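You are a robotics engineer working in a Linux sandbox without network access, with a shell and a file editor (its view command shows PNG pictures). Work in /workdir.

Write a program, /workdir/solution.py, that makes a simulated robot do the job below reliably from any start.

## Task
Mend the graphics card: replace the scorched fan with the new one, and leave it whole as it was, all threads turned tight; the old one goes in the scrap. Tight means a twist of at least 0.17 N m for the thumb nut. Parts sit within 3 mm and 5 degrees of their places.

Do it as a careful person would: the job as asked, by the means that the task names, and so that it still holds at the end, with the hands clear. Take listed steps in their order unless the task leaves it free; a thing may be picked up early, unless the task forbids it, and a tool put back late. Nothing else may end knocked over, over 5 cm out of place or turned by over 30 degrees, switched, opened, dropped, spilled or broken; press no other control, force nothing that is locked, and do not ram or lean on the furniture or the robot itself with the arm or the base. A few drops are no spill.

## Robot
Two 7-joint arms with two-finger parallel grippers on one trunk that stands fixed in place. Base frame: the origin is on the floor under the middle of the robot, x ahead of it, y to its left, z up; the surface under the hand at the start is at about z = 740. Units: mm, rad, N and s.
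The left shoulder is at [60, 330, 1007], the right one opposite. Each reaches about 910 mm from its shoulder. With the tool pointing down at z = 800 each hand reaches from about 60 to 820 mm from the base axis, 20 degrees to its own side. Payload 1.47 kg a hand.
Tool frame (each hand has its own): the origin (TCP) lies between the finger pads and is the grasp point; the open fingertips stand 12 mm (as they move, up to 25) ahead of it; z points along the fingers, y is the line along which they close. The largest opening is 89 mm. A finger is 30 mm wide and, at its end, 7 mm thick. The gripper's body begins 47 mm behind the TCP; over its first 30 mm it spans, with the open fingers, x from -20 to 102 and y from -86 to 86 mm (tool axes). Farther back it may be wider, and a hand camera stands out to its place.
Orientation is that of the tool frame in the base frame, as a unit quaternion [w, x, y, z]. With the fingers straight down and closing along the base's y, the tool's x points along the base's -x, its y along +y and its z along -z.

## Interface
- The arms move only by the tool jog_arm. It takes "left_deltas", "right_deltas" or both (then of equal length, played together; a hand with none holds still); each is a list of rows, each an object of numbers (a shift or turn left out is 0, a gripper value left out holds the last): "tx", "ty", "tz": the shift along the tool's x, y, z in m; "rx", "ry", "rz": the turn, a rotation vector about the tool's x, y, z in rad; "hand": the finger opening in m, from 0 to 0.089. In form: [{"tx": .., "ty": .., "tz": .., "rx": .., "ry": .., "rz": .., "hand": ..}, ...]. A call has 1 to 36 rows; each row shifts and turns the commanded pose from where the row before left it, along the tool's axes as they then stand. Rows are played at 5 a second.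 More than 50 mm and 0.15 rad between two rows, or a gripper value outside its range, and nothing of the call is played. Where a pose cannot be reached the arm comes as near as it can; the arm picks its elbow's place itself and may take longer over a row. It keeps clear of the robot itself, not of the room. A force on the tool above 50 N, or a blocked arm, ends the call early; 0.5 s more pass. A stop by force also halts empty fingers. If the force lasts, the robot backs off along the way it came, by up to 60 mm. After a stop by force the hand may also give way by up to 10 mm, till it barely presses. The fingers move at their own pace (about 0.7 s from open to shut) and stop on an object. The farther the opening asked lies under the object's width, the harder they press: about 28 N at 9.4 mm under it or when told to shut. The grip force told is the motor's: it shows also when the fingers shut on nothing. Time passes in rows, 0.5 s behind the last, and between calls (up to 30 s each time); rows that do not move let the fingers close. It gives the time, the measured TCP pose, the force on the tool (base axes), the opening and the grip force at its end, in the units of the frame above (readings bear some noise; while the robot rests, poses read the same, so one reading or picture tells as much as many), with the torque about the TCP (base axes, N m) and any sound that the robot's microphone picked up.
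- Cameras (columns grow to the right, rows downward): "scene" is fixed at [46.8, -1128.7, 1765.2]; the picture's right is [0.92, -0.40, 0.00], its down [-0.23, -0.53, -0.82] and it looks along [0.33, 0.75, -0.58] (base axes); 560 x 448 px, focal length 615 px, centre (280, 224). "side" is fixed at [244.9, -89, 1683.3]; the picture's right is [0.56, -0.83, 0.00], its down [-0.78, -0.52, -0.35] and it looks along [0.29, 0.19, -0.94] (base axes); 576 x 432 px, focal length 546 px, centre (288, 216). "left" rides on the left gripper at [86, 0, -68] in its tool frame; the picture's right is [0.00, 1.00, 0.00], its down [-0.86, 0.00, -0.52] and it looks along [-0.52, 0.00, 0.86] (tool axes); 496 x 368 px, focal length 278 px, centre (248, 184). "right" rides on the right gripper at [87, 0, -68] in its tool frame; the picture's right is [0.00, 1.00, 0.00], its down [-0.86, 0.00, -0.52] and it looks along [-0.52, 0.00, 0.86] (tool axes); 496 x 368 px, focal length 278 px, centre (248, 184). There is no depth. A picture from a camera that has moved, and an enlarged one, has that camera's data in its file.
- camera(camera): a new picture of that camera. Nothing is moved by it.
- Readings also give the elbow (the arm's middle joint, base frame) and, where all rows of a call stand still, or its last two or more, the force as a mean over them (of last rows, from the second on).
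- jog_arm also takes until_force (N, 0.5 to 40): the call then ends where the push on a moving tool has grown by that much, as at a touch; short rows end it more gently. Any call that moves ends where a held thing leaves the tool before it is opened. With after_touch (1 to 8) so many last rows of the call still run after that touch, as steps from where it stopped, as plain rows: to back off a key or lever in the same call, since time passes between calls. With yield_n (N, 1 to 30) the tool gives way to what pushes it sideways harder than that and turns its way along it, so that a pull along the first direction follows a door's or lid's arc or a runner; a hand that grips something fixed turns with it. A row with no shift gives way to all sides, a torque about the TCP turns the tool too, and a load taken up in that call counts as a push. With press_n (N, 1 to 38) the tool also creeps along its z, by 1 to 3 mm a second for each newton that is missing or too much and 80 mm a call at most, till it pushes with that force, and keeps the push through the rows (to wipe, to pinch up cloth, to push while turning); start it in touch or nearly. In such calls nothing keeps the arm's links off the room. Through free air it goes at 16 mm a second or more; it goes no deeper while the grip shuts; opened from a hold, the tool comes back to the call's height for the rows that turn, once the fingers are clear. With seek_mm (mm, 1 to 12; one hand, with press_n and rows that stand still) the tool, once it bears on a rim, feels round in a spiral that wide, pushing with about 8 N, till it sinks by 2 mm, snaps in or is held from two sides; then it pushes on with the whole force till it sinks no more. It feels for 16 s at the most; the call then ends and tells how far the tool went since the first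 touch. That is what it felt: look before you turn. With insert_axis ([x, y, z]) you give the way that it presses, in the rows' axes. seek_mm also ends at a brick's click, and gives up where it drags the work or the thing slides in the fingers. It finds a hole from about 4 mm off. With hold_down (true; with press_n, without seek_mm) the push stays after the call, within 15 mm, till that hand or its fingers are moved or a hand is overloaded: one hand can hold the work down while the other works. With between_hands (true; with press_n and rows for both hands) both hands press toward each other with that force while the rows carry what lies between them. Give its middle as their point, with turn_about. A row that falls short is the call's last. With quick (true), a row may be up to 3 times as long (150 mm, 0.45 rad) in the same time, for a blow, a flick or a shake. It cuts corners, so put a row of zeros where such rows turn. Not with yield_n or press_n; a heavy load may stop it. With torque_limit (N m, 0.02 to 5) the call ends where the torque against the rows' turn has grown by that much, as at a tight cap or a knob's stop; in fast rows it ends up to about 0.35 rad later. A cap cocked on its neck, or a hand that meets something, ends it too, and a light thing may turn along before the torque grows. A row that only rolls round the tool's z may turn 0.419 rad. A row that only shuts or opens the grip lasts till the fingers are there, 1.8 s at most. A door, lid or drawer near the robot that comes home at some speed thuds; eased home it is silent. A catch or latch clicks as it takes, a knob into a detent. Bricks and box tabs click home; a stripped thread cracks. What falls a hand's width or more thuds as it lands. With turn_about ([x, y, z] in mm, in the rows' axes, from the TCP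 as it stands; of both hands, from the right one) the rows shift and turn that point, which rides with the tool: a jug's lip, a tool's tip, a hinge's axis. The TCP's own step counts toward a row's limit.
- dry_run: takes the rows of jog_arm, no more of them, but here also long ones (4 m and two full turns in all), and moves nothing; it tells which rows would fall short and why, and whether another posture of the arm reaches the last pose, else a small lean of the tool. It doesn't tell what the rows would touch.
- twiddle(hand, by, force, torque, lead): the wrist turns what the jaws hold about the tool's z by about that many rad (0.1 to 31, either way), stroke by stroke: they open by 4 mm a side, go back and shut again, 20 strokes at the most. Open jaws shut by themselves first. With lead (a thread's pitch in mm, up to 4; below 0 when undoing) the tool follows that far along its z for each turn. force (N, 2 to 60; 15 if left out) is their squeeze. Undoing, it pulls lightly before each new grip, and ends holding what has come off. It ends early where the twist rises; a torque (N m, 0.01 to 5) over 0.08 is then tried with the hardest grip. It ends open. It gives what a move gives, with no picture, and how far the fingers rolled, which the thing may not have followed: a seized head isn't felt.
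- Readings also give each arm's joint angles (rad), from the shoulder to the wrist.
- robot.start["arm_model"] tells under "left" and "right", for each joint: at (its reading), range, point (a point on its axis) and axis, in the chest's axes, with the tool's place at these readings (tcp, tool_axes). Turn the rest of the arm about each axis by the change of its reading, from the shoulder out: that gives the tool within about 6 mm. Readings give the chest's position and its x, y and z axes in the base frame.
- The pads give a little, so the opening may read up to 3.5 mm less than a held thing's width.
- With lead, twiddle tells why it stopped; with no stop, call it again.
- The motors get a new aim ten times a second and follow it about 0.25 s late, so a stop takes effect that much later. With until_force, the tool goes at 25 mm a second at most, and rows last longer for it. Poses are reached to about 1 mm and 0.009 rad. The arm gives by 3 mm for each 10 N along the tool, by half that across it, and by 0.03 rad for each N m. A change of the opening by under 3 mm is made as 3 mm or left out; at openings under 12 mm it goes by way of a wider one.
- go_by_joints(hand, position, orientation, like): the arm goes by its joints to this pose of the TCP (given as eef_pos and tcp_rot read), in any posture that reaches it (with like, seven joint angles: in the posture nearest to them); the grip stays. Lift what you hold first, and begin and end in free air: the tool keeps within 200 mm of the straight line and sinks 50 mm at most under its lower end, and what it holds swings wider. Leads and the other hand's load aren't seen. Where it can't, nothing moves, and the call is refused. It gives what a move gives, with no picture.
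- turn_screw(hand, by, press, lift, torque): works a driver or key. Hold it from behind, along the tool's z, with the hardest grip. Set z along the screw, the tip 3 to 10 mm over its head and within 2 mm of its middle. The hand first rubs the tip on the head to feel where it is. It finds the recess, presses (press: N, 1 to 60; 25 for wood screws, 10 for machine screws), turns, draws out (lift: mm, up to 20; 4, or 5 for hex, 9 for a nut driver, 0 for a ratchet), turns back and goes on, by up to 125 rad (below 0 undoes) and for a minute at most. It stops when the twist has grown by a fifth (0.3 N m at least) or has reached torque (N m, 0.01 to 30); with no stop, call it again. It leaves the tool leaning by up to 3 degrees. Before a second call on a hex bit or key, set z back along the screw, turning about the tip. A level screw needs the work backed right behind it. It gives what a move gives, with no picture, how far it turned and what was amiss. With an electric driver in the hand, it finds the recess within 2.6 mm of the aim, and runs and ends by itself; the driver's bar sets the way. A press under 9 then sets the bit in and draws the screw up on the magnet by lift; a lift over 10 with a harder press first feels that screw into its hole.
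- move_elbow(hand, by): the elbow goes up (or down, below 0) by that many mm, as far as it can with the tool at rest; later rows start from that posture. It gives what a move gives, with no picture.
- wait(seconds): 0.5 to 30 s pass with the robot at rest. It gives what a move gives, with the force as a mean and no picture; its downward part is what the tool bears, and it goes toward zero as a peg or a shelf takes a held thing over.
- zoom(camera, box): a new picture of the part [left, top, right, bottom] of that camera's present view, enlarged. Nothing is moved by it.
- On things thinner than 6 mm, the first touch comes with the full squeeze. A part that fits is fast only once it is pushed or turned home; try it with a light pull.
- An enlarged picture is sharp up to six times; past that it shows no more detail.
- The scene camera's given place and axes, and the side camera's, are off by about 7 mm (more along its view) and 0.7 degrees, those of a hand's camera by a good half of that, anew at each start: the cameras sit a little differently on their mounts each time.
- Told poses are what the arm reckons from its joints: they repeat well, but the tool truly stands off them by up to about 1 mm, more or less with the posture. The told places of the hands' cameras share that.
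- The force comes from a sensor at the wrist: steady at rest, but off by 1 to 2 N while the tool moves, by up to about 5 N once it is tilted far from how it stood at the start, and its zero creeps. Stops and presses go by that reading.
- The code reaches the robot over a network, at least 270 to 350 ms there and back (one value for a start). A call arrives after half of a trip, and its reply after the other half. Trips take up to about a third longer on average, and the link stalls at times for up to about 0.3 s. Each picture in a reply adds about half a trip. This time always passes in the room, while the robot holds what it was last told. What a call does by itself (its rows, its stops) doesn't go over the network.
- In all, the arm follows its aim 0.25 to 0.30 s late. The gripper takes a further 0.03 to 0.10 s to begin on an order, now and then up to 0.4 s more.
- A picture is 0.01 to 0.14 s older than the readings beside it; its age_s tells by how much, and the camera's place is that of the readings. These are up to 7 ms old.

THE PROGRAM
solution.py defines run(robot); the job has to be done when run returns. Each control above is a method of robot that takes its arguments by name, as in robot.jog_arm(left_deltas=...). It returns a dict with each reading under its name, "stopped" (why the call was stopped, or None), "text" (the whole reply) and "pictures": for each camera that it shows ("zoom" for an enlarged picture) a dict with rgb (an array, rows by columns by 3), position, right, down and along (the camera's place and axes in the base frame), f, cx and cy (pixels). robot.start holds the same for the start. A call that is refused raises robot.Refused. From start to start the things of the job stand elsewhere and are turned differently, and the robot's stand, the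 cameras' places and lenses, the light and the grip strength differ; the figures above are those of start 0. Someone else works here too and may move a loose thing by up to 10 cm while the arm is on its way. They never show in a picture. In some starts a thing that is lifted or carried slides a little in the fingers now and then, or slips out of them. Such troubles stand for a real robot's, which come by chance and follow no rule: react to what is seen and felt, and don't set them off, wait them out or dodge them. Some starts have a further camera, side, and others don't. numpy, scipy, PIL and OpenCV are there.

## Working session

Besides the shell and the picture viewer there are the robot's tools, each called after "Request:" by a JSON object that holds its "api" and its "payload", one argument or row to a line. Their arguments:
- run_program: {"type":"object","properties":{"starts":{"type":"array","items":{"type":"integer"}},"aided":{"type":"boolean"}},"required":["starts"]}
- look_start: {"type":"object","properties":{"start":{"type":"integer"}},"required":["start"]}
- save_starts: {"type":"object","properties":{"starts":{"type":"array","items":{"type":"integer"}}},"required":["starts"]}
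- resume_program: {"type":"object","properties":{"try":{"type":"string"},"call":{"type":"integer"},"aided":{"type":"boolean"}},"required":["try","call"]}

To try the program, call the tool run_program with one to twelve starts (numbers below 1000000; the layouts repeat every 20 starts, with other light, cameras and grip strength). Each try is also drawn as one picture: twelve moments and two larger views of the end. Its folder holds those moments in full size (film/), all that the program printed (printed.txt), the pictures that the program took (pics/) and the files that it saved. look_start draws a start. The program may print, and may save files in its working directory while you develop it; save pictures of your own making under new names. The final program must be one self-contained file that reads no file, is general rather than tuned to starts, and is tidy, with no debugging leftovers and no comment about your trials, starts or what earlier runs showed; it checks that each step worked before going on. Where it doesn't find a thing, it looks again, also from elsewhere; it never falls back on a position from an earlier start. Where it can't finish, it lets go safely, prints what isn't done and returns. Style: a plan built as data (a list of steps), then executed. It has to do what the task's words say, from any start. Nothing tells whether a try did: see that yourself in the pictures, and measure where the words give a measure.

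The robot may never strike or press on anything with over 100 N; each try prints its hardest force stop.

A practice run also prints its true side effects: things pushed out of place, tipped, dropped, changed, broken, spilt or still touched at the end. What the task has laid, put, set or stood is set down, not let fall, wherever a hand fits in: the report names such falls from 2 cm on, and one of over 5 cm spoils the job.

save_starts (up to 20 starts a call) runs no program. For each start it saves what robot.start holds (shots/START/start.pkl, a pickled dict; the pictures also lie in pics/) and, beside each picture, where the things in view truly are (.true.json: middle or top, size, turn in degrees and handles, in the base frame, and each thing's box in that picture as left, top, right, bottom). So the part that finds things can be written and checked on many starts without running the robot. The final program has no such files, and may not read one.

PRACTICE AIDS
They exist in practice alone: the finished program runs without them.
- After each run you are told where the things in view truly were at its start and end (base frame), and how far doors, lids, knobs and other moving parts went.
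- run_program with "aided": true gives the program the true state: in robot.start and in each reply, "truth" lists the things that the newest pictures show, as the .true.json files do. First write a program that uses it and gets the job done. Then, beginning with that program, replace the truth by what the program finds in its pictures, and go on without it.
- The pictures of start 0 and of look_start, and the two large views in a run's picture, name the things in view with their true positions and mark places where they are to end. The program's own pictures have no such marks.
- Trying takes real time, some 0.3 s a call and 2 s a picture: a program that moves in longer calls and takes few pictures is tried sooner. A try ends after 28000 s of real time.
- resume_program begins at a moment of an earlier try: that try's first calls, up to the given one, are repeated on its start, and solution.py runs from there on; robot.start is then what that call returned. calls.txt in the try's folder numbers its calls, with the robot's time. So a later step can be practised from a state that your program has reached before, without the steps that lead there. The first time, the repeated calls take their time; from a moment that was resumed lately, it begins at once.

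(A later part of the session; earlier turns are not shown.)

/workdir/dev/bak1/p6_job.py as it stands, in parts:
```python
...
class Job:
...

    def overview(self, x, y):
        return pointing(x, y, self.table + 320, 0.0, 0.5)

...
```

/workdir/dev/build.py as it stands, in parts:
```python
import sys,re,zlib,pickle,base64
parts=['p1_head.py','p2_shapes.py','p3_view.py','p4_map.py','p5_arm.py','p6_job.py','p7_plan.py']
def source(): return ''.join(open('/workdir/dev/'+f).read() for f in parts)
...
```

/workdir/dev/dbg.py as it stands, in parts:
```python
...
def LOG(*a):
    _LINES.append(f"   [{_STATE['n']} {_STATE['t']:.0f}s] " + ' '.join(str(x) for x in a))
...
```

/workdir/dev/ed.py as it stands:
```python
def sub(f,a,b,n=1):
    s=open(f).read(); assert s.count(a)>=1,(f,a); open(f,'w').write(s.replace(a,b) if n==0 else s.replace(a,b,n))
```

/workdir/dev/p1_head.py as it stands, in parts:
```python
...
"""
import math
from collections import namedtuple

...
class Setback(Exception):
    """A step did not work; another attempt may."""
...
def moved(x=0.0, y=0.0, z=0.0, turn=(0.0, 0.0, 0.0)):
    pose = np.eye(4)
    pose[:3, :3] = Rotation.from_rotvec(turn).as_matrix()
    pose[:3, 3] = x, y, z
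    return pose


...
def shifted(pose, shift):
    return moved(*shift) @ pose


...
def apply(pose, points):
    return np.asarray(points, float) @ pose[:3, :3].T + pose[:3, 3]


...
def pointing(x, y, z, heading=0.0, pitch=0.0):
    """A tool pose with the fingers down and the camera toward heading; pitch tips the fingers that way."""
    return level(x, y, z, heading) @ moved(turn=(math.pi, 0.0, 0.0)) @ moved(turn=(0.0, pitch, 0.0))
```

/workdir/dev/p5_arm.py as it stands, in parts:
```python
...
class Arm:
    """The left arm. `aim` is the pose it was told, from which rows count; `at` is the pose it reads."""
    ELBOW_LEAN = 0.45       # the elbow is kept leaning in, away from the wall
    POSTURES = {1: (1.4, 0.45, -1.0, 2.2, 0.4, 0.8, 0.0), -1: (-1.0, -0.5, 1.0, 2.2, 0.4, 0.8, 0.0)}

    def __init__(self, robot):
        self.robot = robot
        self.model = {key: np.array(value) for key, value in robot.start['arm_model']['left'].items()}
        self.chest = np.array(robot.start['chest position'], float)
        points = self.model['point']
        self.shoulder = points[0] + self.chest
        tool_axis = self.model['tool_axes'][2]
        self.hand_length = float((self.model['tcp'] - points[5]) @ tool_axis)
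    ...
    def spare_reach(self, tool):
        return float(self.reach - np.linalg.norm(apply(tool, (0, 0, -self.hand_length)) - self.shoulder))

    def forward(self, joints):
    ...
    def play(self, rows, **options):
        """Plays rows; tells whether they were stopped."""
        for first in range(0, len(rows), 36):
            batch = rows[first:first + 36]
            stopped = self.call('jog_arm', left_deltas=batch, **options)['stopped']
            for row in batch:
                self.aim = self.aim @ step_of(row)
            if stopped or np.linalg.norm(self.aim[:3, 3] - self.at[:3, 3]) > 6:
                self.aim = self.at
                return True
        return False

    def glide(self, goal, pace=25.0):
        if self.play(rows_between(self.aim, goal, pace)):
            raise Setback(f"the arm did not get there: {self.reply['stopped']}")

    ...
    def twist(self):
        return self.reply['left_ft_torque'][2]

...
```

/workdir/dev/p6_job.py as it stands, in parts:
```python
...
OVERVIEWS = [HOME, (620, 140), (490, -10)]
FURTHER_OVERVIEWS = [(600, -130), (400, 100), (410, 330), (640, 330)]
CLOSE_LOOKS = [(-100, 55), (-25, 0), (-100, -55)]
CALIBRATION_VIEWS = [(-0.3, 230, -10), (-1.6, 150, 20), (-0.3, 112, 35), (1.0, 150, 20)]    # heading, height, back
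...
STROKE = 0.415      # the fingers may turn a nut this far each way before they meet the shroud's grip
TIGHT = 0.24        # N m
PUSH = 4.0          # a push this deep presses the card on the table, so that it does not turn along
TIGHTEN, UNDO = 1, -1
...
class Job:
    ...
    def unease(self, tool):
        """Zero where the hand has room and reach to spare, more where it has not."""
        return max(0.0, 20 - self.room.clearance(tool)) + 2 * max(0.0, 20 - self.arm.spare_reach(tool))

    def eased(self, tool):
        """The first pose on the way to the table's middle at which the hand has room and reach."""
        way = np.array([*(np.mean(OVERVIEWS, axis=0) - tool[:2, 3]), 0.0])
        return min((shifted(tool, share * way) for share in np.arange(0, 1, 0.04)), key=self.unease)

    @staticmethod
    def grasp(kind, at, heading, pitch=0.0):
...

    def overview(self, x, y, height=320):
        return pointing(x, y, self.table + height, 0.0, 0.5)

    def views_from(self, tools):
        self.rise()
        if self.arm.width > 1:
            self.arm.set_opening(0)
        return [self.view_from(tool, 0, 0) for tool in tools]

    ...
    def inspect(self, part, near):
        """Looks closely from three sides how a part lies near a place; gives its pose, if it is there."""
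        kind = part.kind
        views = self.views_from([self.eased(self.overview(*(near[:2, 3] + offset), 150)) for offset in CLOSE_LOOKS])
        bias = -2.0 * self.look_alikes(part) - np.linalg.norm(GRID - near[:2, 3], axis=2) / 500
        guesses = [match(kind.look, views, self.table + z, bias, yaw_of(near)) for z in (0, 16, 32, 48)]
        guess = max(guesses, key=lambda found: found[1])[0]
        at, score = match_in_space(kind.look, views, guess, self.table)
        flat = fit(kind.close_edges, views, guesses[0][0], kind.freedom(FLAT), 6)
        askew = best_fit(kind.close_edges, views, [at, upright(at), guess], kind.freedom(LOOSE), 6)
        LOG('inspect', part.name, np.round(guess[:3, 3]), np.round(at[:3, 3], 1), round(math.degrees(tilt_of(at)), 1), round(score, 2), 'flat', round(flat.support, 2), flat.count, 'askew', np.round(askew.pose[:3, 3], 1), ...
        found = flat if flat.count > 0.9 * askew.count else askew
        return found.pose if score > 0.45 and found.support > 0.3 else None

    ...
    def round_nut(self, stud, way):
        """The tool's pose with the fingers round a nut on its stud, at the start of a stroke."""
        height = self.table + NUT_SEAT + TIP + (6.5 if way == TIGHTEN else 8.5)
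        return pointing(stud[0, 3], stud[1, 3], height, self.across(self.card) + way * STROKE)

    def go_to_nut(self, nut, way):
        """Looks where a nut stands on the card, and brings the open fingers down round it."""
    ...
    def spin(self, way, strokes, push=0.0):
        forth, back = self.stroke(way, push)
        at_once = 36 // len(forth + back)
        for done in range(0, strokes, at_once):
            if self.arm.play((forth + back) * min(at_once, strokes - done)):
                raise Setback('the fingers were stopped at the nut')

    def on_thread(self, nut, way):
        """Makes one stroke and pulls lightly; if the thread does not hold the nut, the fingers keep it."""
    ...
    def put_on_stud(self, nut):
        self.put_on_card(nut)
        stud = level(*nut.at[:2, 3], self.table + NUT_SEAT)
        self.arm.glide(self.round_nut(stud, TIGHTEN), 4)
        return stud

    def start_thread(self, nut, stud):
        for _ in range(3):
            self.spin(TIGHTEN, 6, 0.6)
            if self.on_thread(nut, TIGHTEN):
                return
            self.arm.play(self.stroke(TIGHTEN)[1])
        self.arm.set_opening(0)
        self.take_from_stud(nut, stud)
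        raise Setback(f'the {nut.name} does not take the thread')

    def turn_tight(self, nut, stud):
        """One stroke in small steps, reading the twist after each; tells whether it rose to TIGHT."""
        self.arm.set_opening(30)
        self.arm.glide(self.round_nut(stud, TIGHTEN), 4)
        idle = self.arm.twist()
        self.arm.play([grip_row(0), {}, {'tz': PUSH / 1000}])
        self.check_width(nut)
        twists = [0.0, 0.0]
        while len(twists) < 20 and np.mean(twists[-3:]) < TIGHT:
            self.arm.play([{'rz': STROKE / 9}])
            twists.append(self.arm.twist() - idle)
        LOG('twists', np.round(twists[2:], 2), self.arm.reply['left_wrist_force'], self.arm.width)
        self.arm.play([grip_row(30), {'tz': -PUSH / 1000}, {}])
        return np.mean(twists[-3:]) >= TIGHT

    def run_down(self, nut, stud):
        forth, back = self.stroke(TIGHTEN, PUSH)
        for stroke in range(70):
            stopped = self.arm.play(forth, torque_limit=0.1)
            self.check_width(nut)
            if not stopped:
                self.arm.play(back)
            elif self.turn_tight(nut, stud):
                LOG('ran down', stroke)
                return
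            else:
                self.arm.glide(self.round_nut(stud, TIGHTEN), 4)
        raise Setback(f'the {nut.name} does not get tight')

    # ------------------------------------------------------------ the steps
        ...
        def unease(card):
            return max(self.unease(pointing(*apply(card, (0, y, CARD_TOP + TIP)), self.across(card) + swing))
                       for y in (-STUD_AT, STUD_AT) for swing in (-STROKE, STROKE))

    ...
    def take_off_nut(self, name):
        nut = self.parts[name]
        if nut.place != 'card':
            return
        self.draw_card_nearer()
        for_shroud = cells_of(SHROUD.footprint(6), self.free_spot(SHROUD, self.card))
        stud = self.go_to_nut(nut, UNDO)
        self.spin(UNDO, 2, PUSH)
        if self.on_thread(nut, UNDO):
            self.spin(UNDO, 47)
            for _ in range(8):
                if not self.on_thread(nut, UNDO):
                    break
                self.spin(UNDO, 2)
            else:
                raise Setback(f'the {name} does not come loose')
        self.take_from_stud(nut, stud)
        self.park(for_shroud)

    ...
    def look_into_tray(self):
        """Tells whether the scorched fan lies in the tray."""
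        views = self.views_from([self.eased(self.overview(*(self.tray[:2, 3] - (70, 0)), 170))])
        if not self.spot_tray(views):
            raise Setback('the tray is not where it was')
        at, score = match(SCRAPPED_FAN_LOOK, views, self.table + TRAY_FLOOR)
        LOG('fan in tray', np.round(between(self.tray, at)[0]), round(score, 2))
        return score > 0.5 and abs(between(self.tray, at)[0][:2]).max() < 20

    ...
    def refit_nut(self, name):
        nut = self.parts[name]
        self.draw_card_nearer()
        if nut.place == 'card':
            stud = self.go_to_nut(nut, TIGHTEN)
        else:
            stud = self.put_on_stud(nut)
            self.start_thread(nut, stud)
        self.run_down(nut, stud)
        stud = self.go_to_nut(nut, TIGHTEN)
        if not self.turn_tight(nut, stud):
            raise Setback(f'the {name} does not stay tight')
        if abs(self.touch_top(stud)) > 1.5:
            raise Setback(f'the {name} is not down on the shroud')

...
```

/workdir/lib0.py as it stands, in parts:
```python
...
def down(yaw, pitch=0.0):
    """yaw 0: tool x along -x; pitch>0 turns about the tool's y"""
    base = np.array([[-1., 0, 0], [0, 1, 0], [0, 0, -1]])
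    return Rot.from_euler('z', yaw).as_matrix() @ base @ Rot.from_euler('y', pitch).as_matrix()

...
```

```bash
cd /workdir/dev && mkdir -p bak2 && cp p*.py bak2/ && grep -h "grip" ../runs/03[6-9]*/log.txt | grep pull | awk '{print $NF}' | sort -n | awk '{a[NR]=$1} END{print a[1],a[int(NR/10)],a[int(NR/2)],a[NR]}'; python3 - <<'E'
from ed import sub
f='p5_arm.py'
sub(f,"""    ELBOW_LEAN = 0.45       # the elbow is kept leaning in, away from the wall
""","""    ELBOW_LEAN = 0.45       # the elbow is kept leaning in, away from the wall
    NEAREST = 215.0         # how near the wrist can come to the shoulder and to the chest
""")
sub(f,"""        return float(self.reach - np.linalg.norm(apply(tool, (0, 0, -self.hand_length)) - self.shoulder))
""","""        wrist = apply(tool, (0, 0, -self.hand_length))
        stretch = np.linalg.norm(wrist - self.shoulder)
        return float(min(self.reach - stretch, stretch - self.NEAREST, wrist[0] - self.chest[0] - self.NEAREST))
""")
sub(f,"""            if stopped or np.linalg.norm(self.aim[:3, 3] - self.at[:3, 3]) > 6:
""","""            give = 6 + 0.5 * np.linalg.norm(self.reply['left_wrist_force'])
            if stopped or np.linalg.norm(self.aim[:3, 3] - self.at[:3, 3]) > give:
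""")
f='p6_job.py'
sub(f,'''    def eased(self, tool):
        """The first pose on the way to the table's middle at which the hand has room and reach."""
        way = np.array([*(np.mean(OVERVIEWS, axis=0) - tool[:2, 3]), 0.0])
        return min((shifted(tool, share * way) for share in np.arange(0, 1, 0.04)), key=self.unease)

''','')
sub(f,'''    def views_from(self, tools):
''','''    def look_at(self, at, offset):
        """A pose for looking at a place; the hand swings round that, or shifts inward, to gain room and reach."""
        inward = np.array([*(np.mean(OVERVIEWS, axis=0) - at[:2, 3]), 0.0])

        def tool(swing, share):
            return shifted(moved(*at[:2, 3], self.table, (0, swing, 0)) @ pointing(*offset, 0.0, 0.5), share * inward)

        return tool(*min(itertools.product(np.arange(-0.2, 0.55, 0.1), np.arange(0, 1, 0.04)),
                         key=lambda way: self.unease(tool(*way)) + 10 * abs(way[0]) + 30 * way[1]))

    def views_from(self, tools):
''')
sub(f,'''    def overview(self, x, y, height=320):
        return pointing(x, y, self.table + height, 0.0, 0.5)''','''    def overview(self, x, y):
        return pointing(x, y, self.table + 320, 0.0, 0.5)''')
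sub(f,"[self.eased(self.overview(*(near[:2, 3] + offset), 150)) for offset in CLOSE_LOOKS]","[self.look_at(near, offset) for offset in CLOSE_LOOKS]")
sub(f,"[self.eased(self.overview(*(self.tray[:2, 3] - (70, 0)), 170))]","[self.look_at(self.tray, (-70, 0, 170))]")
sub(f,"CLOSE_LOOKS = [(-100, 55), (-25, 0), (-100, -55)]","CLOSE_LOOKS = [(-100, 55, 150), (-25, 0, 150), (-100, -55, 150)]")
sub('p1_head.py',"import math\n","import itertools\nimport math\n")
sub(f,"""TIGHT = 0.24        # N m
""","""FREE_STROKES = 42   # so many strokes leave a nut short of the shroud
TIGHT, FIRM = 0.2, 0.24     # N m: the least twist that will do, and the twist to stop at
""")
sub(f,'''    def start_thread(self, nut, stud):
        for _ in range(3):
            self.spin(TIGHTEN, 6, 0.6)
            if self.on_thread(nut, TIGHTEN):
                return
''','''    def spin_on(self, nut, stud):
        """Turns a nut till the thread takes it, and on till it is nearly down."""
        for done in (7, 14, 21):
            self.spin(TIGHTEN, 6, 0.6)
            if self.on_thread(nut, TIGHTEN):
                self.spin(TIGHTEN, FREE_STROKES - done, 0.6)
                return
''')
sub(f,'''        twists = [0.0, 0.0]
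        while len(twists) < 20 and np.mean(twists[-3:]) < TIGHT:
            self.arm.play([{'rz': STROKE / 9}])
            twists.append(self.arm.twist() - idle)
''','''        twists, most = [0.0, 0.0], 0.0
        while len(twists) < 20 and most < FIRM:
            self.arm.play([{'rz': STROKE / 9}])
            twists.append(self.arm.twist() - idle)
            most = max(most, np.mean(twists[-3:]))
''')
sub(f,"""        return np.mean(twists[-3:]) >= TIGHT
""","""        return most >= TIGHT
""")
sub(f,'''    def run_down(self, nut, stud):
        forth, back = self.stroke(TIGHTEN, PUSH)
        for stroke in range(70):
''','''    def run_down(self, nut):
        """Turns a nut on, watching the twist; tells whether a dozen strokes made it tight."""
        stud = self.go_to_nut(nut, TIGHTEN)
        forth, back = self.stroke(TIGHTEN, PUSH)
        for _ in range(12):
''')
sub(f,'''                LOG('ran down', stroke)
                return
            else:
                self.arm.glide(self.round_nut(stud, TIGHTEN), 4)
        raise Setback(f'the {nut.name} does not get tight')
''','''                LOG('ran down', _)
                return True
            else:
                self.arm.glide(self.round_nut(stud, TIGHTEN), 4)
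        return False
''')
sub(f,'''        if nut.place == 'card':
            stud = self.go_to_nut(nut, TIGHTEN)
        else:
            stud = self.put_on_stud(nut)
            self.start_thread(nut, stud)
        self.run_down(nut, stud)
''','''        if nut.place != 'card':
            self.spin_on(nut, self.put_on_stud(nut))
        if not any(self.run_down(nut) for _ in range(5)):
            raise Setback(f'the {name} does not get tight')
''')
E
python3 build.py
```

```text
27.3 27.4 28.0 28.6
built 1463 lines
```

Request:
{"api": "run_program", "payload": {
  "starts": [92,93,94,95,96,97,98,99,100,101,102,103]
}}

```text
start 92: the program ran to its end; ended at 1106 s after 411 calls; force stops 0; side effects: none; picture: runs/040_start92/film.png
truly, at the start (base frame, mm): graphics card middle [569.0, 144.0, 769.0], turned -91.0 degrees; fan shroud middle [571.0, 143.0, 784.0], turned -91.0 degrees; fan middle [407.0, 196.0, 750.0], turned 61.0 degrees; fan middle [570.0, 96.0, 778.0], turned -91.0 degrees; thumb nut middle [529.0, 144.0, 794.0], turned -91.0 degrees; thumb nut middle [613.0, 143.0, 794.0], turned -91.0 degrees; scorched fan middle [572.0, 190.0, 778.0], turned -91.0 degrees; scrap top [395.0, 9.0, 744.0], turned 172.0 degrees; key switch middle [520.0, -215.0, 748.0], turned -90.0 degrees; key switch middle [470.0, -215.0, 748.0], turned -90.0 degrees; scrap tray middle [395.0, 9.0, 750.0], turned -8.0 degrees; key switch middle [420.0, -215.0, 748.0], turned -90.0 degrees; gold knob middle [575.0, -240.0, 748.0], turned -90.0 degrees; key switch middle [520.0, -265.0, 748.0], turned -90.0 degrees; key switch middle [470.0, -265.0, 748.0], turned -90.0 degrees; key switch middle [420.0, -265.0, 748.0], turned -90.0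 degrees
truly, at the end (base frame, mm): graphics card middle [568.0, 145.0, 769.0], turned -91.0 degrees; fan shroud middle [570.0, 143.0, 784.0], turned -90.0 degrees; fan middle [570.0, 191.0, 778.0], turned 80.0 degrees; fan middle [570.0, 97.0, 778.0], turned -91.0 degrees; thumb nut middle [528.0, 144.0, 794.0], turned 13.0 degrees; thumb nut middle [612.0, 144.0, 794.0], turned 10.0 degrees; scorched fan middle [396.0, 10.0, 754.0], turned -120.0 degrees; scrap top [395.0, 9.0, 744.0], turned 172.0 degrees; keypad circuit board middle [330.0, -315.0, 763.0], turned -90.0 degrees; key switch middle [420.0, -265.0, 748.0], turned -90.0 degrees; key switch middle [470.0, -265.0, 748.0], turned -90.0 degrees; macro pad case middle [473.0, -400.0, 750.0], turned -90.0 degrees; key switch middle [420.0, -215.0, 748.0], turned -90.0 degrees; key switch middle [470.0, -215.0, 748.0], turned -90.0 degrees; switch plate middle [330.0, -485.0, 756.0], turned -90.0 degrees; key switch middle [520.0, -265.0, 748.0], turned -90.0 degrees
While trying to fit the new fan: the new fan is not in the fingers.
Done: the new fan is in, both nuts are tight and the scorched fan is in the scrap.

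start 93: the program ran to its end; ended at 1026 s after 441 calls; force stops 0; side effects: none; picture: runs/040_start93/film.png
truly, at the start (base frame, mm): graphics card middle [545.0, 125.0, 769.0], turned -109.0 degrees; fan shroud middle [547.0, 123.0, 784.0], turned -109.0 degrees; fan middle [705.0, 91.0, 750.0], turned 173.0 degrees; fan middle [531.0, 79.0, 778.0], turned -109.0 degrees; thumb nut middle [507.0, 137.0, 794.0], turned -109.0 degrees; thumb nut middle [586.0, 109.0, 794.0], turned -109.0 degrees; scorched fan middle [562.0, 168.0, 778.0], turned -109.0 degrees; scrap top [521.0, -88.0, 744.0], turned 87.0 degrees; scrap tray middle [521.0, -88.0, 750.0], turned -93.0 degrees; key switch middle [570.0, -215.0, 748.0], turned -90.0 degrees; key switch middle [620.0, -215.0, 748.0], turned -90.0 degrees; key switch middle [570.0, -265.0, 748.0], turned -90.0 degrees; key switch middle [670.0, -215.0, 748.0], turned -90.0 degrees; key switch middle [620.0, -265.0, 748.0], turned -90.0 degrees; keypad circuit board middle [480.0, -315.0, 763.0], turned -90.0 degrees; key switch middle [670.0, -265.0, 748.0], turned -90.0 degrees
truly, at the end (base frame, mm): graphics card middle [554.0, 135.0, 769.0], turned -107.0 degrees; fan shroud middle [555.0, 134.0, 784.0], turned -107.0 degrees; fan middle [569.0, 179.0, 778.0], turned 177.0 degrees; fan middle [541.0, 89.0, 778.0], turned -108.0 degrees; thumb nut middle [515.0, 146.0, 794.0], turned -3.0 degrees; thumb nut middle [679.0, 145.0, 748.0], turned -33.0 degrees; scorched fan middle [522.0, -88.0, 754.0], turned -134.0 degrees; scrap top [521.0, -88.0, 744.0], turned 87.0 degrees; keypad circuit board middle [480.0, -315.0, 763.0], turned -90.0 degrees; switch plate middle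 [480.0, -485.0, 756.0], turned -90.0 degrees; plate rest middle [480.0, -485.0, 747.0], turned -90.0 degrees; key switch middle [570.0, -265.0, 748.0], turned -90.0 degrees; key switch middle [570.0, -215.0, 748.0], turned -90.0 degrees; key switch middle [620.0, -265.0, 748.0], turned -90.0 degrees; macro pad case middle [623.0, -400.0, 750.0], turned -90.0 degrees; key switch middle [620.0, -215.0, 748.0], turned -90.0 degrees
While trying to take off the far thumb nut: the arm did not get there: stopped in row 7 (left hand): the held thing left the tool; the commanded pose is now the measured one.
While trying to screw the far thumb nut tight: there is nothing under the far nut.
While trying to screw the far thumb nut tight: the far nut does not go on.
While trying to screw the far thumb nut tight: there is nothing under the far nut.
While trying to screw the far thumb nut tight: the far nut did not come to stand.
While trying to screw the far thumb nut tight: the arm did not get there: stopped in row 8 (left hand): the held thing left the tool; the commanded pose is now the measured one.
While trying to screw the far thumb nut tight: the fingers met something on the way to the far nut.
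Not done: screw the far thumb nut tight; see that the scorched fan still lies in the scrap; take the hand away.

start 94: the program ran to its end; ended at 1058 s after 378 calls; force stops 0; side effects: none; picture: runs/040_start94/film.png
truly, at the start (base frame, mm): graphics card middle [642.0, 97.0, 769.0], turned -87.0 degrees; fan shroud middle [644.0, 96.0, 784.0], turned -87.0 degrees; fan middle [651.0, 325.0, 750.0], turned 64.0 degrees; fan middle [646.0, 49.0, 778.0], turned -87.0 degrees; thumb nut middle [602.0, 94.0, 794.0], turned -87.0 degrees; thumb nut middle [686.0, 99.0, 794.0], turned -87.0 degrees; scorched fan middle [641.0, 143.0, 778.0], turned -87.0 degrees; scrap top [562.0, -124.0, 744.0], turned 90.0 degrees; scrap tray middle [562.0, -124.0, 750.0], turned -90.0 degrees; key switch middle [570.0, -215.0, 748.0], turned -90.0 degrees; keypad circuit board middle [480.0, -315.0, 763.0], turned -90.0 degrees; key switch middle [570.0, -265.0, 748.0], turned -90.0 degrees; key switch middle [620.0, -215.0, 748.0], turned -90.0 degrees; key switch middle [620.0, -265.0, 748.0], turned -90.0 degrees; key switch middle [670.0, -215.0, 748.0], turned -90.0 degrees; key switch middle [670.0, -265.0, 748.0], turned -90.0 degrees
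truly, at the end (base frame, mm): graphics card middle [642.0, 96.0, 769.0], turned -86.0 degrees; fan shroud middle [643.0, 96.0, 784.0], turned -87.0 degrees; fan middle [640.0, 143.0, 778.0], turned 47.0 degrees; fan middle [647.0, 49.0, 778.0], turned -86.0 degrees; thumb nut middle [602.0, 93.0, 794.0], turned -73.0 degrees; thumb nut middle [686.0, 98.0, 794.0], turned 13.0 degrees; scorched fan middle [563.0, -126.0, 754.0], turned -114.0 degrees; scrap top [562.0, -124.0, 744.0], turned 90.0 degrees; keypad circuit board middle [480.0, -315.0, 763.0], turned -90.0 degrees; switch plate middle [480.0, -485.0, 756.0], turned -90.0 degrees; plate rest middle [480.0, -485.0, 747.0], turned -90.0 degrees; key switch middle [570.0, -265.0, 748.0], turned -90.0 degrees; key switch middle [570.0, -215.0, 748.0], turned -90.0 degrees; key switch middle [620.0, -265.0, 748.0], turned -90.0 degrees; macro pad case middle [623.0, -400.0, 750.0], turned -90.0 degrees; key switch middle [620.0, -215.0, 748.0], turned -90.0 degrees
Done: the new fan is in, both nuts are tight and the scorched fan is in the scrap.

start 95: the program ran to its end; ended at 1035 s after 365 calls; force stops 0; side effects: none; picture: runs/040_start95/film.png
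truly, at the start (base frame, mm): graphics card middle [562.0, 205.0, 769.0], turned -89.0 degrees; fan shroud middle [564.0, 204.0, 784.0], turned -89.0 degrees; fan middle [625.0, 404.0, 750.0], turned -174.0 degrees; fan middle [564.0, 157.0, 778.0], turned -89.0 degrees; thumb nut middle [522.0, 204.0, 794.0], turned -89.0 degrees; thumb nut middle [606.0, 205.0, 794.0], turned -89.0 degrees; scorched fan middle [563.0, 251.0, 778.0], turned -89.0 degrees; scrap top [717.0, 42.0, 744.0], turned 93.0 degrees; keypad circuit board middle [530.0, -215.0, 763.0], turned -90.0 degrees; key switch middle [620.0, -115.0, 748.0], turned -90.0 degrees; board rest middle [530.0, -215.0, 747.0], turned -90.0 degrees; key switch middle [620.0, -165.0, 748.0], turned -90.0 degrees; key switch middle [670.0, -115.0, 748.0], turned -90.0 degrees; key switch middle [670.0, -165.0, 748.0], turned -90.0 degrees; key switch middle [720.0, -115.0, 748.0], turned -90.0 degrees; scrap tray middle [717.0, 42.0, 750.0], turned -87.0 degrees
truly, at the end (base frame, mm): graphics card middle [559.0, 206.0, 769.0], turned -88.0 degrees; fan shroud middle [562.0, 206.0, 784.0], turned -89.0 degrees; fan middle [559.0, 252.0, 778.0], turned 169.0 degrees; fan middle [562.0, 158.0, 778.0], turned -88.0 degrees; thumb nut middle [519.0, 204.0, 794.0], turned 15.0 degrees; thumb nut middle [603.0, 206.0, 794.0], turned 13.0 degrees; scorched fan middle [717.0, 41.0, 754.0], turned -103.0 degrees; scrap top [717.0, 42.0, 744.0], turned 93.0 degrees; switch plate middle [530.0, -385.0, 756.0], turned -90.0 degrees; plate rest middle [530.0, -385.0, 747.0], turned -90.0 degrees; keypad circuit board middle [530.0, -215.0, 763.0], turned -90.0 degrees; board rest middle [530.0, -215.0, 747.0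], turned -90.0 degrees; key switch middle [620.0, -165.0, 748.0], turned -90.0 degrees; macro pad case middle [673.0, -300.0, 750.0], turned -90.0 degrees; scrap tray middle [717.0, 42.0, 750.0], turned -87.0 degrees; key switch middle [620.0, -115.0, 748.0], turned -90.0 degrees
Done: the new fan is in, both nuts are tight and the scorched fan is in the scrap.

start 96: the program ran to its end; ended at 1080 s after 389 calls; force stops 0; side effects: none; picture: runs/040_start96/film.png
truly, at the start (base frame, mm): graphics card middle [433.0, 198.0, 769.0], turned -92.0 degrees; fan shroud middle [435.0, 197.0, 784.0], turned -92.0 degrees; fan middle [593.0, 220.0, 750.0], turned -111.0 degrees; fan middle [433.0, 150.0, 778.0], turned -92.0 degrees; thumb nut middle [393.0, 199.0, 794.0], turned -92.0 degrees; thumb nut middle [477.0, 195.0, 794.0], turned -92.0 degrees; scorched fan middle [437.0, 244.0, 778.0], turned -92.0 degrees; scrap top [622.0, 58.0, 744.0], turned 142.0 degrees; key switch middle [520.0, -115.0, 748.0], turned -90.0 degrees; scrap tray middle [622.0, 58.0, 750.0], turned -38.0 degrees; key switch middle [570.0, -115.0, 748.0], turned -90.0 degrees; key switch middle [520.0, -165.0, 748.0], turned -90.0 degrees; key switch middle [620.0, -115.0, 748.0], turned -90.0 degrees; key switch middle [570.0, -165.0, 748.0], turned -90.0 degrees; keypad circuit board middle [430.0, -215.0, 763.0], turned -90.0 degrees; key switch middle [620.0, -165.0, 748.0], turned -90.0 degrees
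truly, at the end (base frame, mm): graphics card middle [432.0, 199.0, 769.0], turned -94.0 degrees; fan shroud middle [434.0, 198.0, 784.0], turned -94.0 degrees; fan middle [437.0, 245.0, 778.0], turned -112.0 degrees; fan middle [431.0, 151.0, 778.0], turned -95.0 degrees; thumb nut middle [392.0, 201.0, 794.0], turned 7.0 degrees; thumb nut middle [476.0, 195.0, 794.0], turned 5.0 degrees; scorched fan middle [622.0, 58.0, 754.0], turned -107.0 degrees; scrap top [622.0, 58.0, 744.0], turned 142.0 degrees; switch plate middle [430.0, -385.0, 756.0], turned -90.0 degrees; plate rest middle [430.0, -385.0, 747.0], turned -90.0 degrees; keypad circuit board middle [430.0, -215.0, 763.0], turned -90.0 degrees; macro pad case middle [572.0, -300.0, 750.0], turned -90.0 degrees; key switch middle [520.0, -165.0, 748.0], turned -90.0 degrees; scrap tray middle [622.0, 58.0, 750.0], turned -38.0 degrees; key switch middle [570.0, -165.0, 748.0], turned -90.0 degrees; key switch middle [520.0, -115.0, 748.0], turned -90.0 degrees
While trying to put the shroud back: the shroud is not where it was.
Done: the new fan is in, both nuts are tight and the scorched fan is in the scrap.

start 97: the program ran to its end; ended at 1038 s after 371 calls; force stops 0; side effects: none; picture: runs/040_start97/film.png
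truly, at the start (base frame, mm): graphics card middle [536.0, 179.0, 769.0], turned -80.0 degrees; fan shroud middle [538.0, 179.0, 784.0], turned -80.0 degrees; fan middle [493.0, 417.0, 750.0], turned -125.0 degrees; fan middle [547.0, 133.0, 778.0], turned -80.0 degrees; thumb nut middle [497.0, 171.0, 794.0], turned -80.0 degrees; thumb nut middle [579.0, 186.0, 794.0], turned -80.0 degrees; scorched fan middle [530.0, 225.0, 778.0], turned -80.0 degrees; scrap top [498.0, -48.0, 744.0], turned 100.0 degrees; scrap tray middle [498.0, -48.0, 750.0], turned -80.0 degrees; key switch middle [520.0, -165.0, 748.0], turned -90.0 degrees; keypad circuit board middle [430.0, -265.0, 763.0], turned -90.0 degrees; key switch middle [520.0, -215.0, 748.0], turned -90.0 degrees; key switch middle [570.0, -165.0, 748.0], turned -90.0 degrees; key switch middle [570.0, -215.0, 748.0], turned -90.0 degrees; key switch middle [620.0, -165.0, 748.0], turned -90.0 degrees; key switch middle [620.0, -215.0, 748.0], turned -90.0 degrees
truly, at the end (base frame, mm): graphics card middle [533.0, 180.0, 769.0], turned -79.0 degrees; fan shroud middle [535.0, 179.0, 784.0], turned -79.0 degrees; fan middle [526.0, 225.0, 778.0], turned -149.0 degrees; fan middle [545.0, 133.0, 778.0], turned -79.0 degrees; thumb nut middle [494.0, 171.0, 794.0], turned 22.0 degrees; thumb nut middle [577.0, 187.0, 794.0], turned 20.0 degrees; scorched fan middle [497.0, -48.0, 754.0], turned -108.0 degrees; scrap top [498.0, -48.0, 744.0], turned 100.0 degrees; keypad circuit board middle [430.0, -265.0, 763.0], turned -90.0 degrees; switch plate middle [430.0, -435.0, 756.0], turned -90.0 degrees; plate rest middle [430.0, -435.0, 747.0], turned -90.0 degrees; key switch middle [520.0, -215.0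, 748.0], turned -90.0 degrees; macro pad case middle [572.0, -350.0, 750.0], turned -90.0 degrees; key switch middle [520.0, -165.0, 748.0], turned -90.0 degrees; key switch middle [570.0, -215.0, 748.0], turned -90.0 degrees; key switch middle [570.0, -165.0, 748.0], turned -90.0 degrees
Done: the new fan is in, both nuts are tight and the scorched fan is in the scrap.

start 98: the program ran to its end; ended at 1043 s after 380 calls; force stops 0; side effects: none; picture: runs/040_start98/film.png
truly, at the start (base frame, mm): graphics card middle [574.0, 117.0, 769.0], turned -103.0 degrees; fan shroud middle [576.0, 116.0, 784.0], turned -103.0 degrees; fan middle [687.0, 374.0, 750.0], turned 114.0 degrees; fan middle [566.0, 70.0, 778.0], turned -103.0 degrees; thumb nut middle [535.0, 125.0, 794.0], turned -103.0 degrees; thumb nut middle [617.0, 106.0, 794.0], turned -103.0 degrees; scorched fan middle [587.0, 162.0, 778.0], turned -103.0 degrees; scrap top [689.0, -123.0, 744.0], turned 90.0 degrees; key switch middle [570.0, -215.0, 748.0], turned -90.0 degrees; keypad circuit board middle [480.0, -315.0, 763.0], turned -90.0 degrees; key switch middle [570.0, -265.0, 748.0], turned -90.0 degrees; board rest middle [480.0, -315.0, 747.0], turned -90.0 degrees; key switch middle [620.0, -215.0, 748.0], turned -90.0 degrees; key switch middle [620.0, -265.0, 748.0], turned -90.0 degrees; key switch middle [670.0, -215.0, 748.0], turned -90.0 degrees; scrap tray middle [689.0, -123.0, 750.0], turned -90.0 degrees
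truly, at the end (base frame, mm): graphics card middle [570.0, 122.0, 769.0], turned -101.0 degrees; fan shroud middle [571.0, 120.0, 784.0], turned -101.0 degrees; fan middle [580.0, 167.0, 778.0], turned 94.0 degrees; fan middle [562.0, 75.0, 778.0], turned -101.0 degrees; thumb nut middle [530.0, 129.0, 794.0], turned 0.0 degrees; thumb nut middle [613.0, 113.0, 794.0], turned 137.0 degrees; scorched fan middle [690.0, -122.0, 754.0], turned -121.0 degrees; scrap top [689.0, -123.0, 744.0], turned 90.0 degrees; keypad circuit board middle [480.0, -315.0, 763.0], turned -90.0 degrees; board rest middle [480.0, -315.0, 747.0], turned -90.0 degrees; switch plate middle [480.0, -485.0, 756.0], turned -90.0 degrees; plate rest middle [480.0, -485.0, 747.0], turned -90.0 degrees; key switch middle [570.0, -265.0, 748.0], turned -90.0 degrees; key switch middle [570.0, -215.0, 748.0], turned -90.0 degrees; key switch middle [620.0, -265.0, 748.0], turned -90.0 degrees; macro pad case middle [622.0, -400.0, 750.0], turned -90.0 degrees
Done: the new fan is in, both nuts are tight and the scorched fan is in the scrap.

start 99: the program ran to its end; ended at 1031 s after 369 calls; force stops 0; side effects: none; picture: runs/040_start99/film.png
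truly, at the start (base frame, mm): graphics card middle [591.0, 185.0, 769.0], turned -131.0 degrees; fan shroud middle [592.0, 183.0, 784.0], turned -131.0 degrees; fan middle [713.0, 385.0, 750.0], turned -84.0 degrees; fan middle [561.0, 148.0, 778.0], turned -131.0 degrees; thumb nut middle [561.0, 211.0, 794.0], turned -131.0 degrees; thumb nut middle [624.0, 155.0, 794.0], turned -131.0 degrees; scorched fan middle [623.0, 218.0, 778.0], turned -131.0 degrees; scrap top [660.0, -46.0, 744.0], turned 70.0 degrees; scrap tray middle [660.0, -46.0, 750.0], turned -110.0 degrees; key switch middle [620.0, -215.0, 748.0], turned -90.0 degrees; keypad circuit board middle [530.0, -315.0, 763.0], turned -90.0 degrees; key switch middle [620.0, -265.0, 748.0], turned -90.0 degrees; key switch middle [670.0, -215.0, 748.0], turned -90.0 degrees; key switch middle [670.0, -265.0, 748.0], turned -90.0 degrees; key switch middle [720.0, -215.0, 748.0], turned -90.0 degrees; key switch middle [720.0, -265.0, 748.0], turned -90.0 degrees
truly, at the end (base frame, mm): graphics card middle [592.0, 187.0, 769.0], turned -130.0 degrees; fan shroud middle [593.0, 186.0, 784.0], turned -129.0 degrees; fan middle [623.0, 222.0, 778.0], turned -88.0 degrees; fan middle [563.0, 149.0, 778.0], turned -130.0 degrees; thumb nut middle [561.0, 212.0, 794.0], turned -30.0 degrees; thumb nut middle [626.0, 159.0, 794.0], turned -28.0 degrees; scorched fan middle [660.0, -46.0, 754.0], turned -151.0 degrees; scrap top [660.0, -46.0, 744.0], turned 70.0 degrees; keypad circuit board middle [530.0, -315.0, 763.0], turned -90.0 degrees; switch plate middle [530.0, -485.0, 756.0], turned -90.0 degrees; plate rest middle [530.0, -485.0, 747.0], turned -90.0 degrees; key switch middle [620.0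, -265.0, 748.0], turned -90.0 degrees; key switch middle [620.0, -215.0, 748.0], turned -90.0 degrees; key switch middle [670.0, -265.0, 748.0], turned -90.0 degrees; macro pad case middle [673.0, -400.0, 750.0], turned -90.0 degrees; key switch middle [670.0, -215.0, 748.0], turned -90.0 degrees
Done: the new fan is in, both nuts are tight and the scorched fan is in the scrap.

start 100: the program ran to its end; ended at 1020 s after 375 calls; force stops 0; side effects: none; picture: runs/040_start100/film.png
truly, at the start (base frame, mm): graphics card middle [506.0, 137.0, 769.0], turned -100.0 degrees; fan shroud middle [508.0, 136.0, 784.0], turned -100.0 degrees; fan middle [545.0, 372.0, 750.0], turned 153.0 degrees; fan middle [499.0, 89.0, 778.0], turned -100.0 degrees; thumb nut middle [466.0, 143.0, 794.0], turned -100.0 degrees; thumb nut middle [549.0, 128.0, 794.0], turned -100.0 degrees; scorched fan middle [516.0, 182.0, 778.0], turned -100.0 degrees; scrap top [550.0, -98.0, 744.0], turned 108.0 degrees; scrap tray middle [550.0, -98.0, 750.0], turned -72.0 degrees; key switch middle [470.0, -215.0, 748.0], turned -90.0 degrees; key switch middle [520.0, -215.0, 748.0], turned -90.0 degrees; key switch middle [570.0, -215.0, 748.0], turned -90.0 degrees; key switch middle [470.0, -265.0, 748.0], turned -90.0 degrees; key switch middle [520.0, -265.0, 748.0], turned -90.0 degrees; key switch middle [570.0, -265.0, 748.0], turned -90.0 degrees; gold knob middle [625.0, -240.0, 748.0], turned -90.0 degrees
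truly, at the end (base frame, mm): graphics card middle [505.0, 137.0, 769.0], turned -99.0 degrees; fan shroud middle [506.0, 136.0, 784.0], turned -99.0 degrees; fan middle [514.0, 183.0, 778.0], turned 131.0 degrees; fan middle [500.0, 90.0, 778.0], turned -99.0 degrees; thumb nut middle [465.0, 143.0, 794.0], turned 3.0 degrees; thumb nut middle [548.0, 130.0, 794.0], turned 3.0 degrees; scorched fan middle [553.0, -98.0, 754.0], turned -123.0 degrees; scrap top [550.0, -98.0, 744.0], turned 108.0 degrees; keypad circuit board middle [380.0, -315.0, 763.0], turned -90.0 degrees; key switch middle [470.0, -265.0, 748.0], turned -90.0 degrees; switch plate middle [380.0, -485.0, 756.0], turned -90.0 degrees; key switch middle [470.0, -215.0, 748.0], turned -90.0 degrees; key switch middle [520.0, -265.0, 748.0], turned -90.0 degrees; macro pad case middle [523.0, -400.0, 750.0], turned -90.0 degrees; plate rest middle [380.0, -485.0, 747.0], turned -90.0 degrees; key switch middle [520.0, -215.0, 748.0], turned -90.0 degrees
Done: the new fan is in, both nuts are tight and the scorched fan is in the scrap.

start 101: the program ran to its end; ended at 1042 s after 365 calls; force stops 0; side effects: none; picture: runs/040_start101/film.png
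truly, at the start (base frame, mm): graphics card middle [554.0, 207.0, 769.0], turned -91.0 degrees; fan shroud middle [556.0, 206.0, 784.0], turned -91.0 degrees; fan middle [566.0, 420.0, 750.0], turned -20.0 degrees; fan middle [554.0, 159.0, 778.0], turned -91.0 degrees; thumb nut middle [514.0, 207.0, 794.0], turned -91.0 degrees; thumb nut middle [598.0, 205.0, 794.0], turned -91.0 degrees; scorched fan middle [557.0, 253.0, 778.0], turned -91.0 degrees; scrap top [544.0, -13.0, 744.0], turned 77.0 degrees; scrap tray middle [544.0, -13.0, 750.0], turned -103.0 degrees; key switch middle [570.0, -115.0, 748.0], turned -90.0 degrees; key switch middle [620.0, -115.0, 748.0], turned -90.0 degrees; key switch middle [570.0, -165.0, 748.0], turned -90.0 degrees; keypad circuit board middle [480.0, -215.0, 763.0], turned -90.0 degrees; key switch middle [620.0, -165.0, 748.0], turned -90.0 degrees; key switch middle [670.0, -115.0, 748.0], turned -90.0 degrees; key switch middle [670.0, -165.0, 748.0], turned -90.0 degrees
truly, at the end (base frame, mm): graphics card middle [551.0, 209.0, 769.0], turned -91.0 degrees; fan shroud middle [553.0, 209.0, 784.0], turned -91.0 degrees; fan middle [553.0, 255.0, 778.0], turned -39.0 degrees; fan middle [553.0, 161.0, 778.0], turned -91.0 degrees; thumb nut middle [511.0, 209.0, 794.0], turned 15.0 degrees; thumb nut middle [595.0, 208.0, 794.0], turned 10.0 degrees; scorched fan middle [547.0, -12.0, 754.0], turned -117.0 degrees; scrap top [544.0, -13.0, 744.0], turned 77.0 degrees; switch plate middle [480.0, -385.0, 756.0], turned -90.0 degrees; plate rest middle [480.0, -385.0, 747.0], turned -90.0 degrees; keypad circuit board middle [480.0, -215.0, 763.0], turned -90.0 degrees; macro pad case middle [622.0, -300.0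, 750.0], turned -90.0 degrees; key switch middle [570.0, -165.0, 748.0], turned -90.0 degrees; scrap tray middle [544.0, -13.0, 750.0], turned -103.0 degrees; key switch middle [570.0, -115.0, 748.0], turned -90.0 degrees; key switch middle [620.0, -165.0, 748.0], turned -90.0 degrees
Done: the new fan is in, both nuts are tight and the scorched fan is in the scrap.

start 102: the program ran to its end; ended at 1084 s after 395 calls; force stops 0; side effects: none; picture: runs/040_start102/film.png
truly, at the start (base frame, mm): graphics card middle [633.0, 116.0, 769.0], turned -87.0 degrees; fan shroud middle [635.0, 116.0, 784.0], turned -87.0 degrees; fan middle [603.0, 348.0, 750.0], turned 166.0 degrees; fan middle [638.0, 69.0, 778.0], turned -87.0 degrees; thumb nut middle [593.0, 113.0, 794.0], turned -87.0 degrees; thumb nut middle [677.0, 118.0, 794.0], turned -87.0 degrees; scorched fan middle [633.0, 162.0, 778.0], turned -87.0 degrees; scrap top [485.0, -19.0, 744.0], turned 86.0 degrees; scrap tray middle [485.0, -19.0, 750.0], turned -94.0 degrees; key switch middle [520.0, -215.0, 748.0], turned -90.0 degrees; key switch middle [570.0, -215.0, 748.0], turned -90.0 degrees; key switch middle [520.0, -265.0, 748.0], turned -90.0 degrees; keypad circuit board middle [430.0, -315.0, 763.0], turned -90.0 degrees; key switch middle [570.0, -265.0, 748.0], turned -90.0 degrees; key switch middle [620.0, -215.0, 748.0], turned -90.0 degrees
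truly, at the end (base frame, mm): graphics card middle [632.0, 117.0, 769.0], turned -87.0 degrees; fan shroud middle [634.0, 117.0, 784.0], turned -87.0 degrees; fan middle [631.0, 163.0, 778.0], turned 148.0 degrees; fan middle [637.0, 69.0, 778.0], turned -87.0 degrees; thumb nut middle [592.0, 114.0, 794.0], turned 14.0 degrees; thumb nut middle [676.0, 119.0, 794.0], turned 17.0 degrees; scorched fan middle [487.0, -18.0, 754.0], turned -110.0 degrees; scrap top [485.0, -19.0, 744.0], turned 86.0 degrees; keypad circuit board middle [430.0, -315.0, 763.0], turned -90.0 degrees; switch plate middle [430.0, -485.0, 756.0], turned -90.0 degrees; key switch middle [520.0, -265.0, 748.0], turned -90.0 degrees; plate rest middle [430.0, -485.0, 747.0], turned -90.0 degrees; key switch middle [520.0, -215.0, 748.0], turned -90.0 degrees; key switch middle [570.0, -265.0, 748.0], turned -90.0 degrees; macro pad case middle [572.0, -400.0, 750.0], turned -90.0 degrees; key switch middle [570.0, -215.0, 748.0], turned -90.0 degrees
While trying to put the shroud back: the arm did not get there: stopped in row 7 (left hand): the held thing left the tool; the commanded pose is now the measured one.
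Done: the new fan is in, both nuts are tight and the scorched fan is in the scrap.

start 103: the program ran to its end; ended at 1047 s after 369 calls; force stops 0; side effects: none; picture: runs/040_start103/film.png
truly, at the start (base frame, mm): graphics card middle [694.0, 130.0, 769.0], turned -100.0 degrees; fan shroud middle [696.0, 129.0, 784.0], turned -100.0 degrees; fan middle [599.0, 337.0, 750.0], turned -174.0 degrees; fan middle [688.0, 82.0, 778.0], turned -100.0 degrees; thumb nut middle [655.0, 136.0, 794.0], turned -100.0 degrees; thumb nut middle [738.0, 122.0, 794.0], turned -100.0 degrees; scorched fan middle [704.0, 175.0, 778.0], turned -100.0 degrees; scrap top [593.0, -96.0, 744.0], turned 60.0 degrees; scrap tray middle [593.0, -96.0, 750.0], turned -120.0 degrees; key switch middle [620.0, -215.0, 748.0], turned -90.0 degrees; keypad circuit board middle [530.0, -315.0, 763.0], turned -90.0 degrees; key switch middle [620.0, -265.0, 748.0], turned -90.0 degrees
truly, at the end (base frame, mm): graphics card middle [686.0, 131.0, 769.0], turned -100.0 degrees; fan shroud middle [688.0, 130.0, 784.0], turned -100.0 degrees; fan middle [696.0, 176.0, 778.0], turned 169.0 degrees; fan middle [680.0, 83.0, 778.0], turned -100.0 degrees; thumb nut middle [647.0, 137.0, 794.0], turned 11.0 degrees; thumb nut middle [730.0, 122.0, 794.0], turned 2.0 degrees; scorched fan middle [595.0, -97.0, 754.0], turned -125.0 degrees; scrap top [593.0, -96.0, 744.0], turned 60.0 degrees; keypad circuit board middle [530.0, -315.0, 763.0], turned -90.0 degrees; switch plate middle [530.0, -485.0, 756.0], turned -90.0 degrees; plate rest middle [530.0, -485.0, 747.0], turned -90.0 degrees; key switch middle [620.0, -265.0, 748.0], turned -90.0 degrees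; key switch middle [620.0, -215.0, 748.0], turned -90.0 degrees; key switch middle [670.0, -265.0, 748.0], turned -90.0 degrees; macro pad case middle [673.0, -400.0, 750.0], turned -90.0 degrees; key switch middle [670.0, -215.0, 748.0], turned -90.0 degrees
Done: the new fan is in, both nuts are tight and the scorched fan is in the scrap.
```

```bash
cd /workdir; for s in 94 98; do python3 - <<E
import re
t=open('runs/040_start$s/log.txt').read()
for m in re.finditer(r'\[\d+ \d+s\] (twists \[[^\]]*\]|ran down.*|touch \S+|pull \S+|probe .* nut.*)',t): print(re.sub(r'\s+',' ',m.group(0))[:150])
E
done; grep -h "ran down" runs/040*/log.txt | awk '{printf "%s ",$NF}'
```

```text
[21 43s] touch -0.2
[49 92s] pull 4.58
[65 218s] pull 1.66
[70 231s] pull 1.44
[75 245s] pull 0.88
[92 282s] pull 4.16
[108 409s] pull 0.05
[196 572s] probe near nut (0, 0) True -0.27 [-0.31 0.05] [-0.8, 0.3, -0.3]
[203 598s] pull 4.41
[248 755s] twists [0.07 0.09 0.11 0.1 0.07 0.15 0.16 0.16 0.18 0.22 0.29 0.27]
[249 757s] ran down 5
[271 784s] twists [ 0.18 0.16 0.14 0.11 0.08 0.09 0.07 0.01 -0.03 -0.08 0.18 0.26 0.31]
[276 795s] touch 0.1
[291 823s] probe far nut (0, 0) True -0.12 [0.16 0.21] [-0.4, 0.3, 0.3]
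[298 849s] pull 4.18
[344 1008s] twists [-0.06 0.1 0.08 0.1 0.13 0.15 0.1 0.2 0.21 0.21 0.19 0.31 0.25]
[345 1010s] ran down 5
[369 1040s] twists [ 0.25 0.23 0.19 0.17 0.16 0.1 0.08 0.08 0.06 0.02 -0.07 0.08 0.25 0.26 0.3 ]
[374 1051s] touch 0.2
[21 43s] touch -0.4
[49 90s] pull 2.21
[65 217s] pull 0.35
[82 253s] pull 4.45
[98 380s] pull 2.3
[103 392s] pull 0.09
[199 565s] probe near nut (0, 0) True 0.26 [-0.77 -0.09] [-0.2, -1.0, -0.6]
[206 590s] pull 4.44
[251 747s] twists [0.07 0.07 0.09 0.1 0.14 0.15 0.2 0.16 0.23 0.23 0.25 0.29]
[252 749s] ran down 5
[275 776s] twists [ 0.2 0.16 0.15 0.14 0.1 0.09 0.05 0.02 0.01 -0.04 0.1 0.25 0.25 0.31]
[280 787s] touch 0.3
[295 813s] probe far nut (0, 0) True -0.34 [-0.04 0.77] [-0.1, 0.1, -0.8]
[302 839s] pull 4.59
[348 997s] twists [ 0. -0.05 0.08 0.15 0.11 0.19 0.21 0.19 0.21 0.26 0.27]
[349 999s] ran down 6
[371 1025s] twists [ 0.17 0.17 0.12 0.09 0.07 0.08 0. 0.01 -0.06 0.1 0.24 0.28 0.27]
[376 1035s] touch 0.0
5 5 5 5 5 4 5 5 5 5 5 5 5 5 5 6 5 5 6 5 6 5 5 
```

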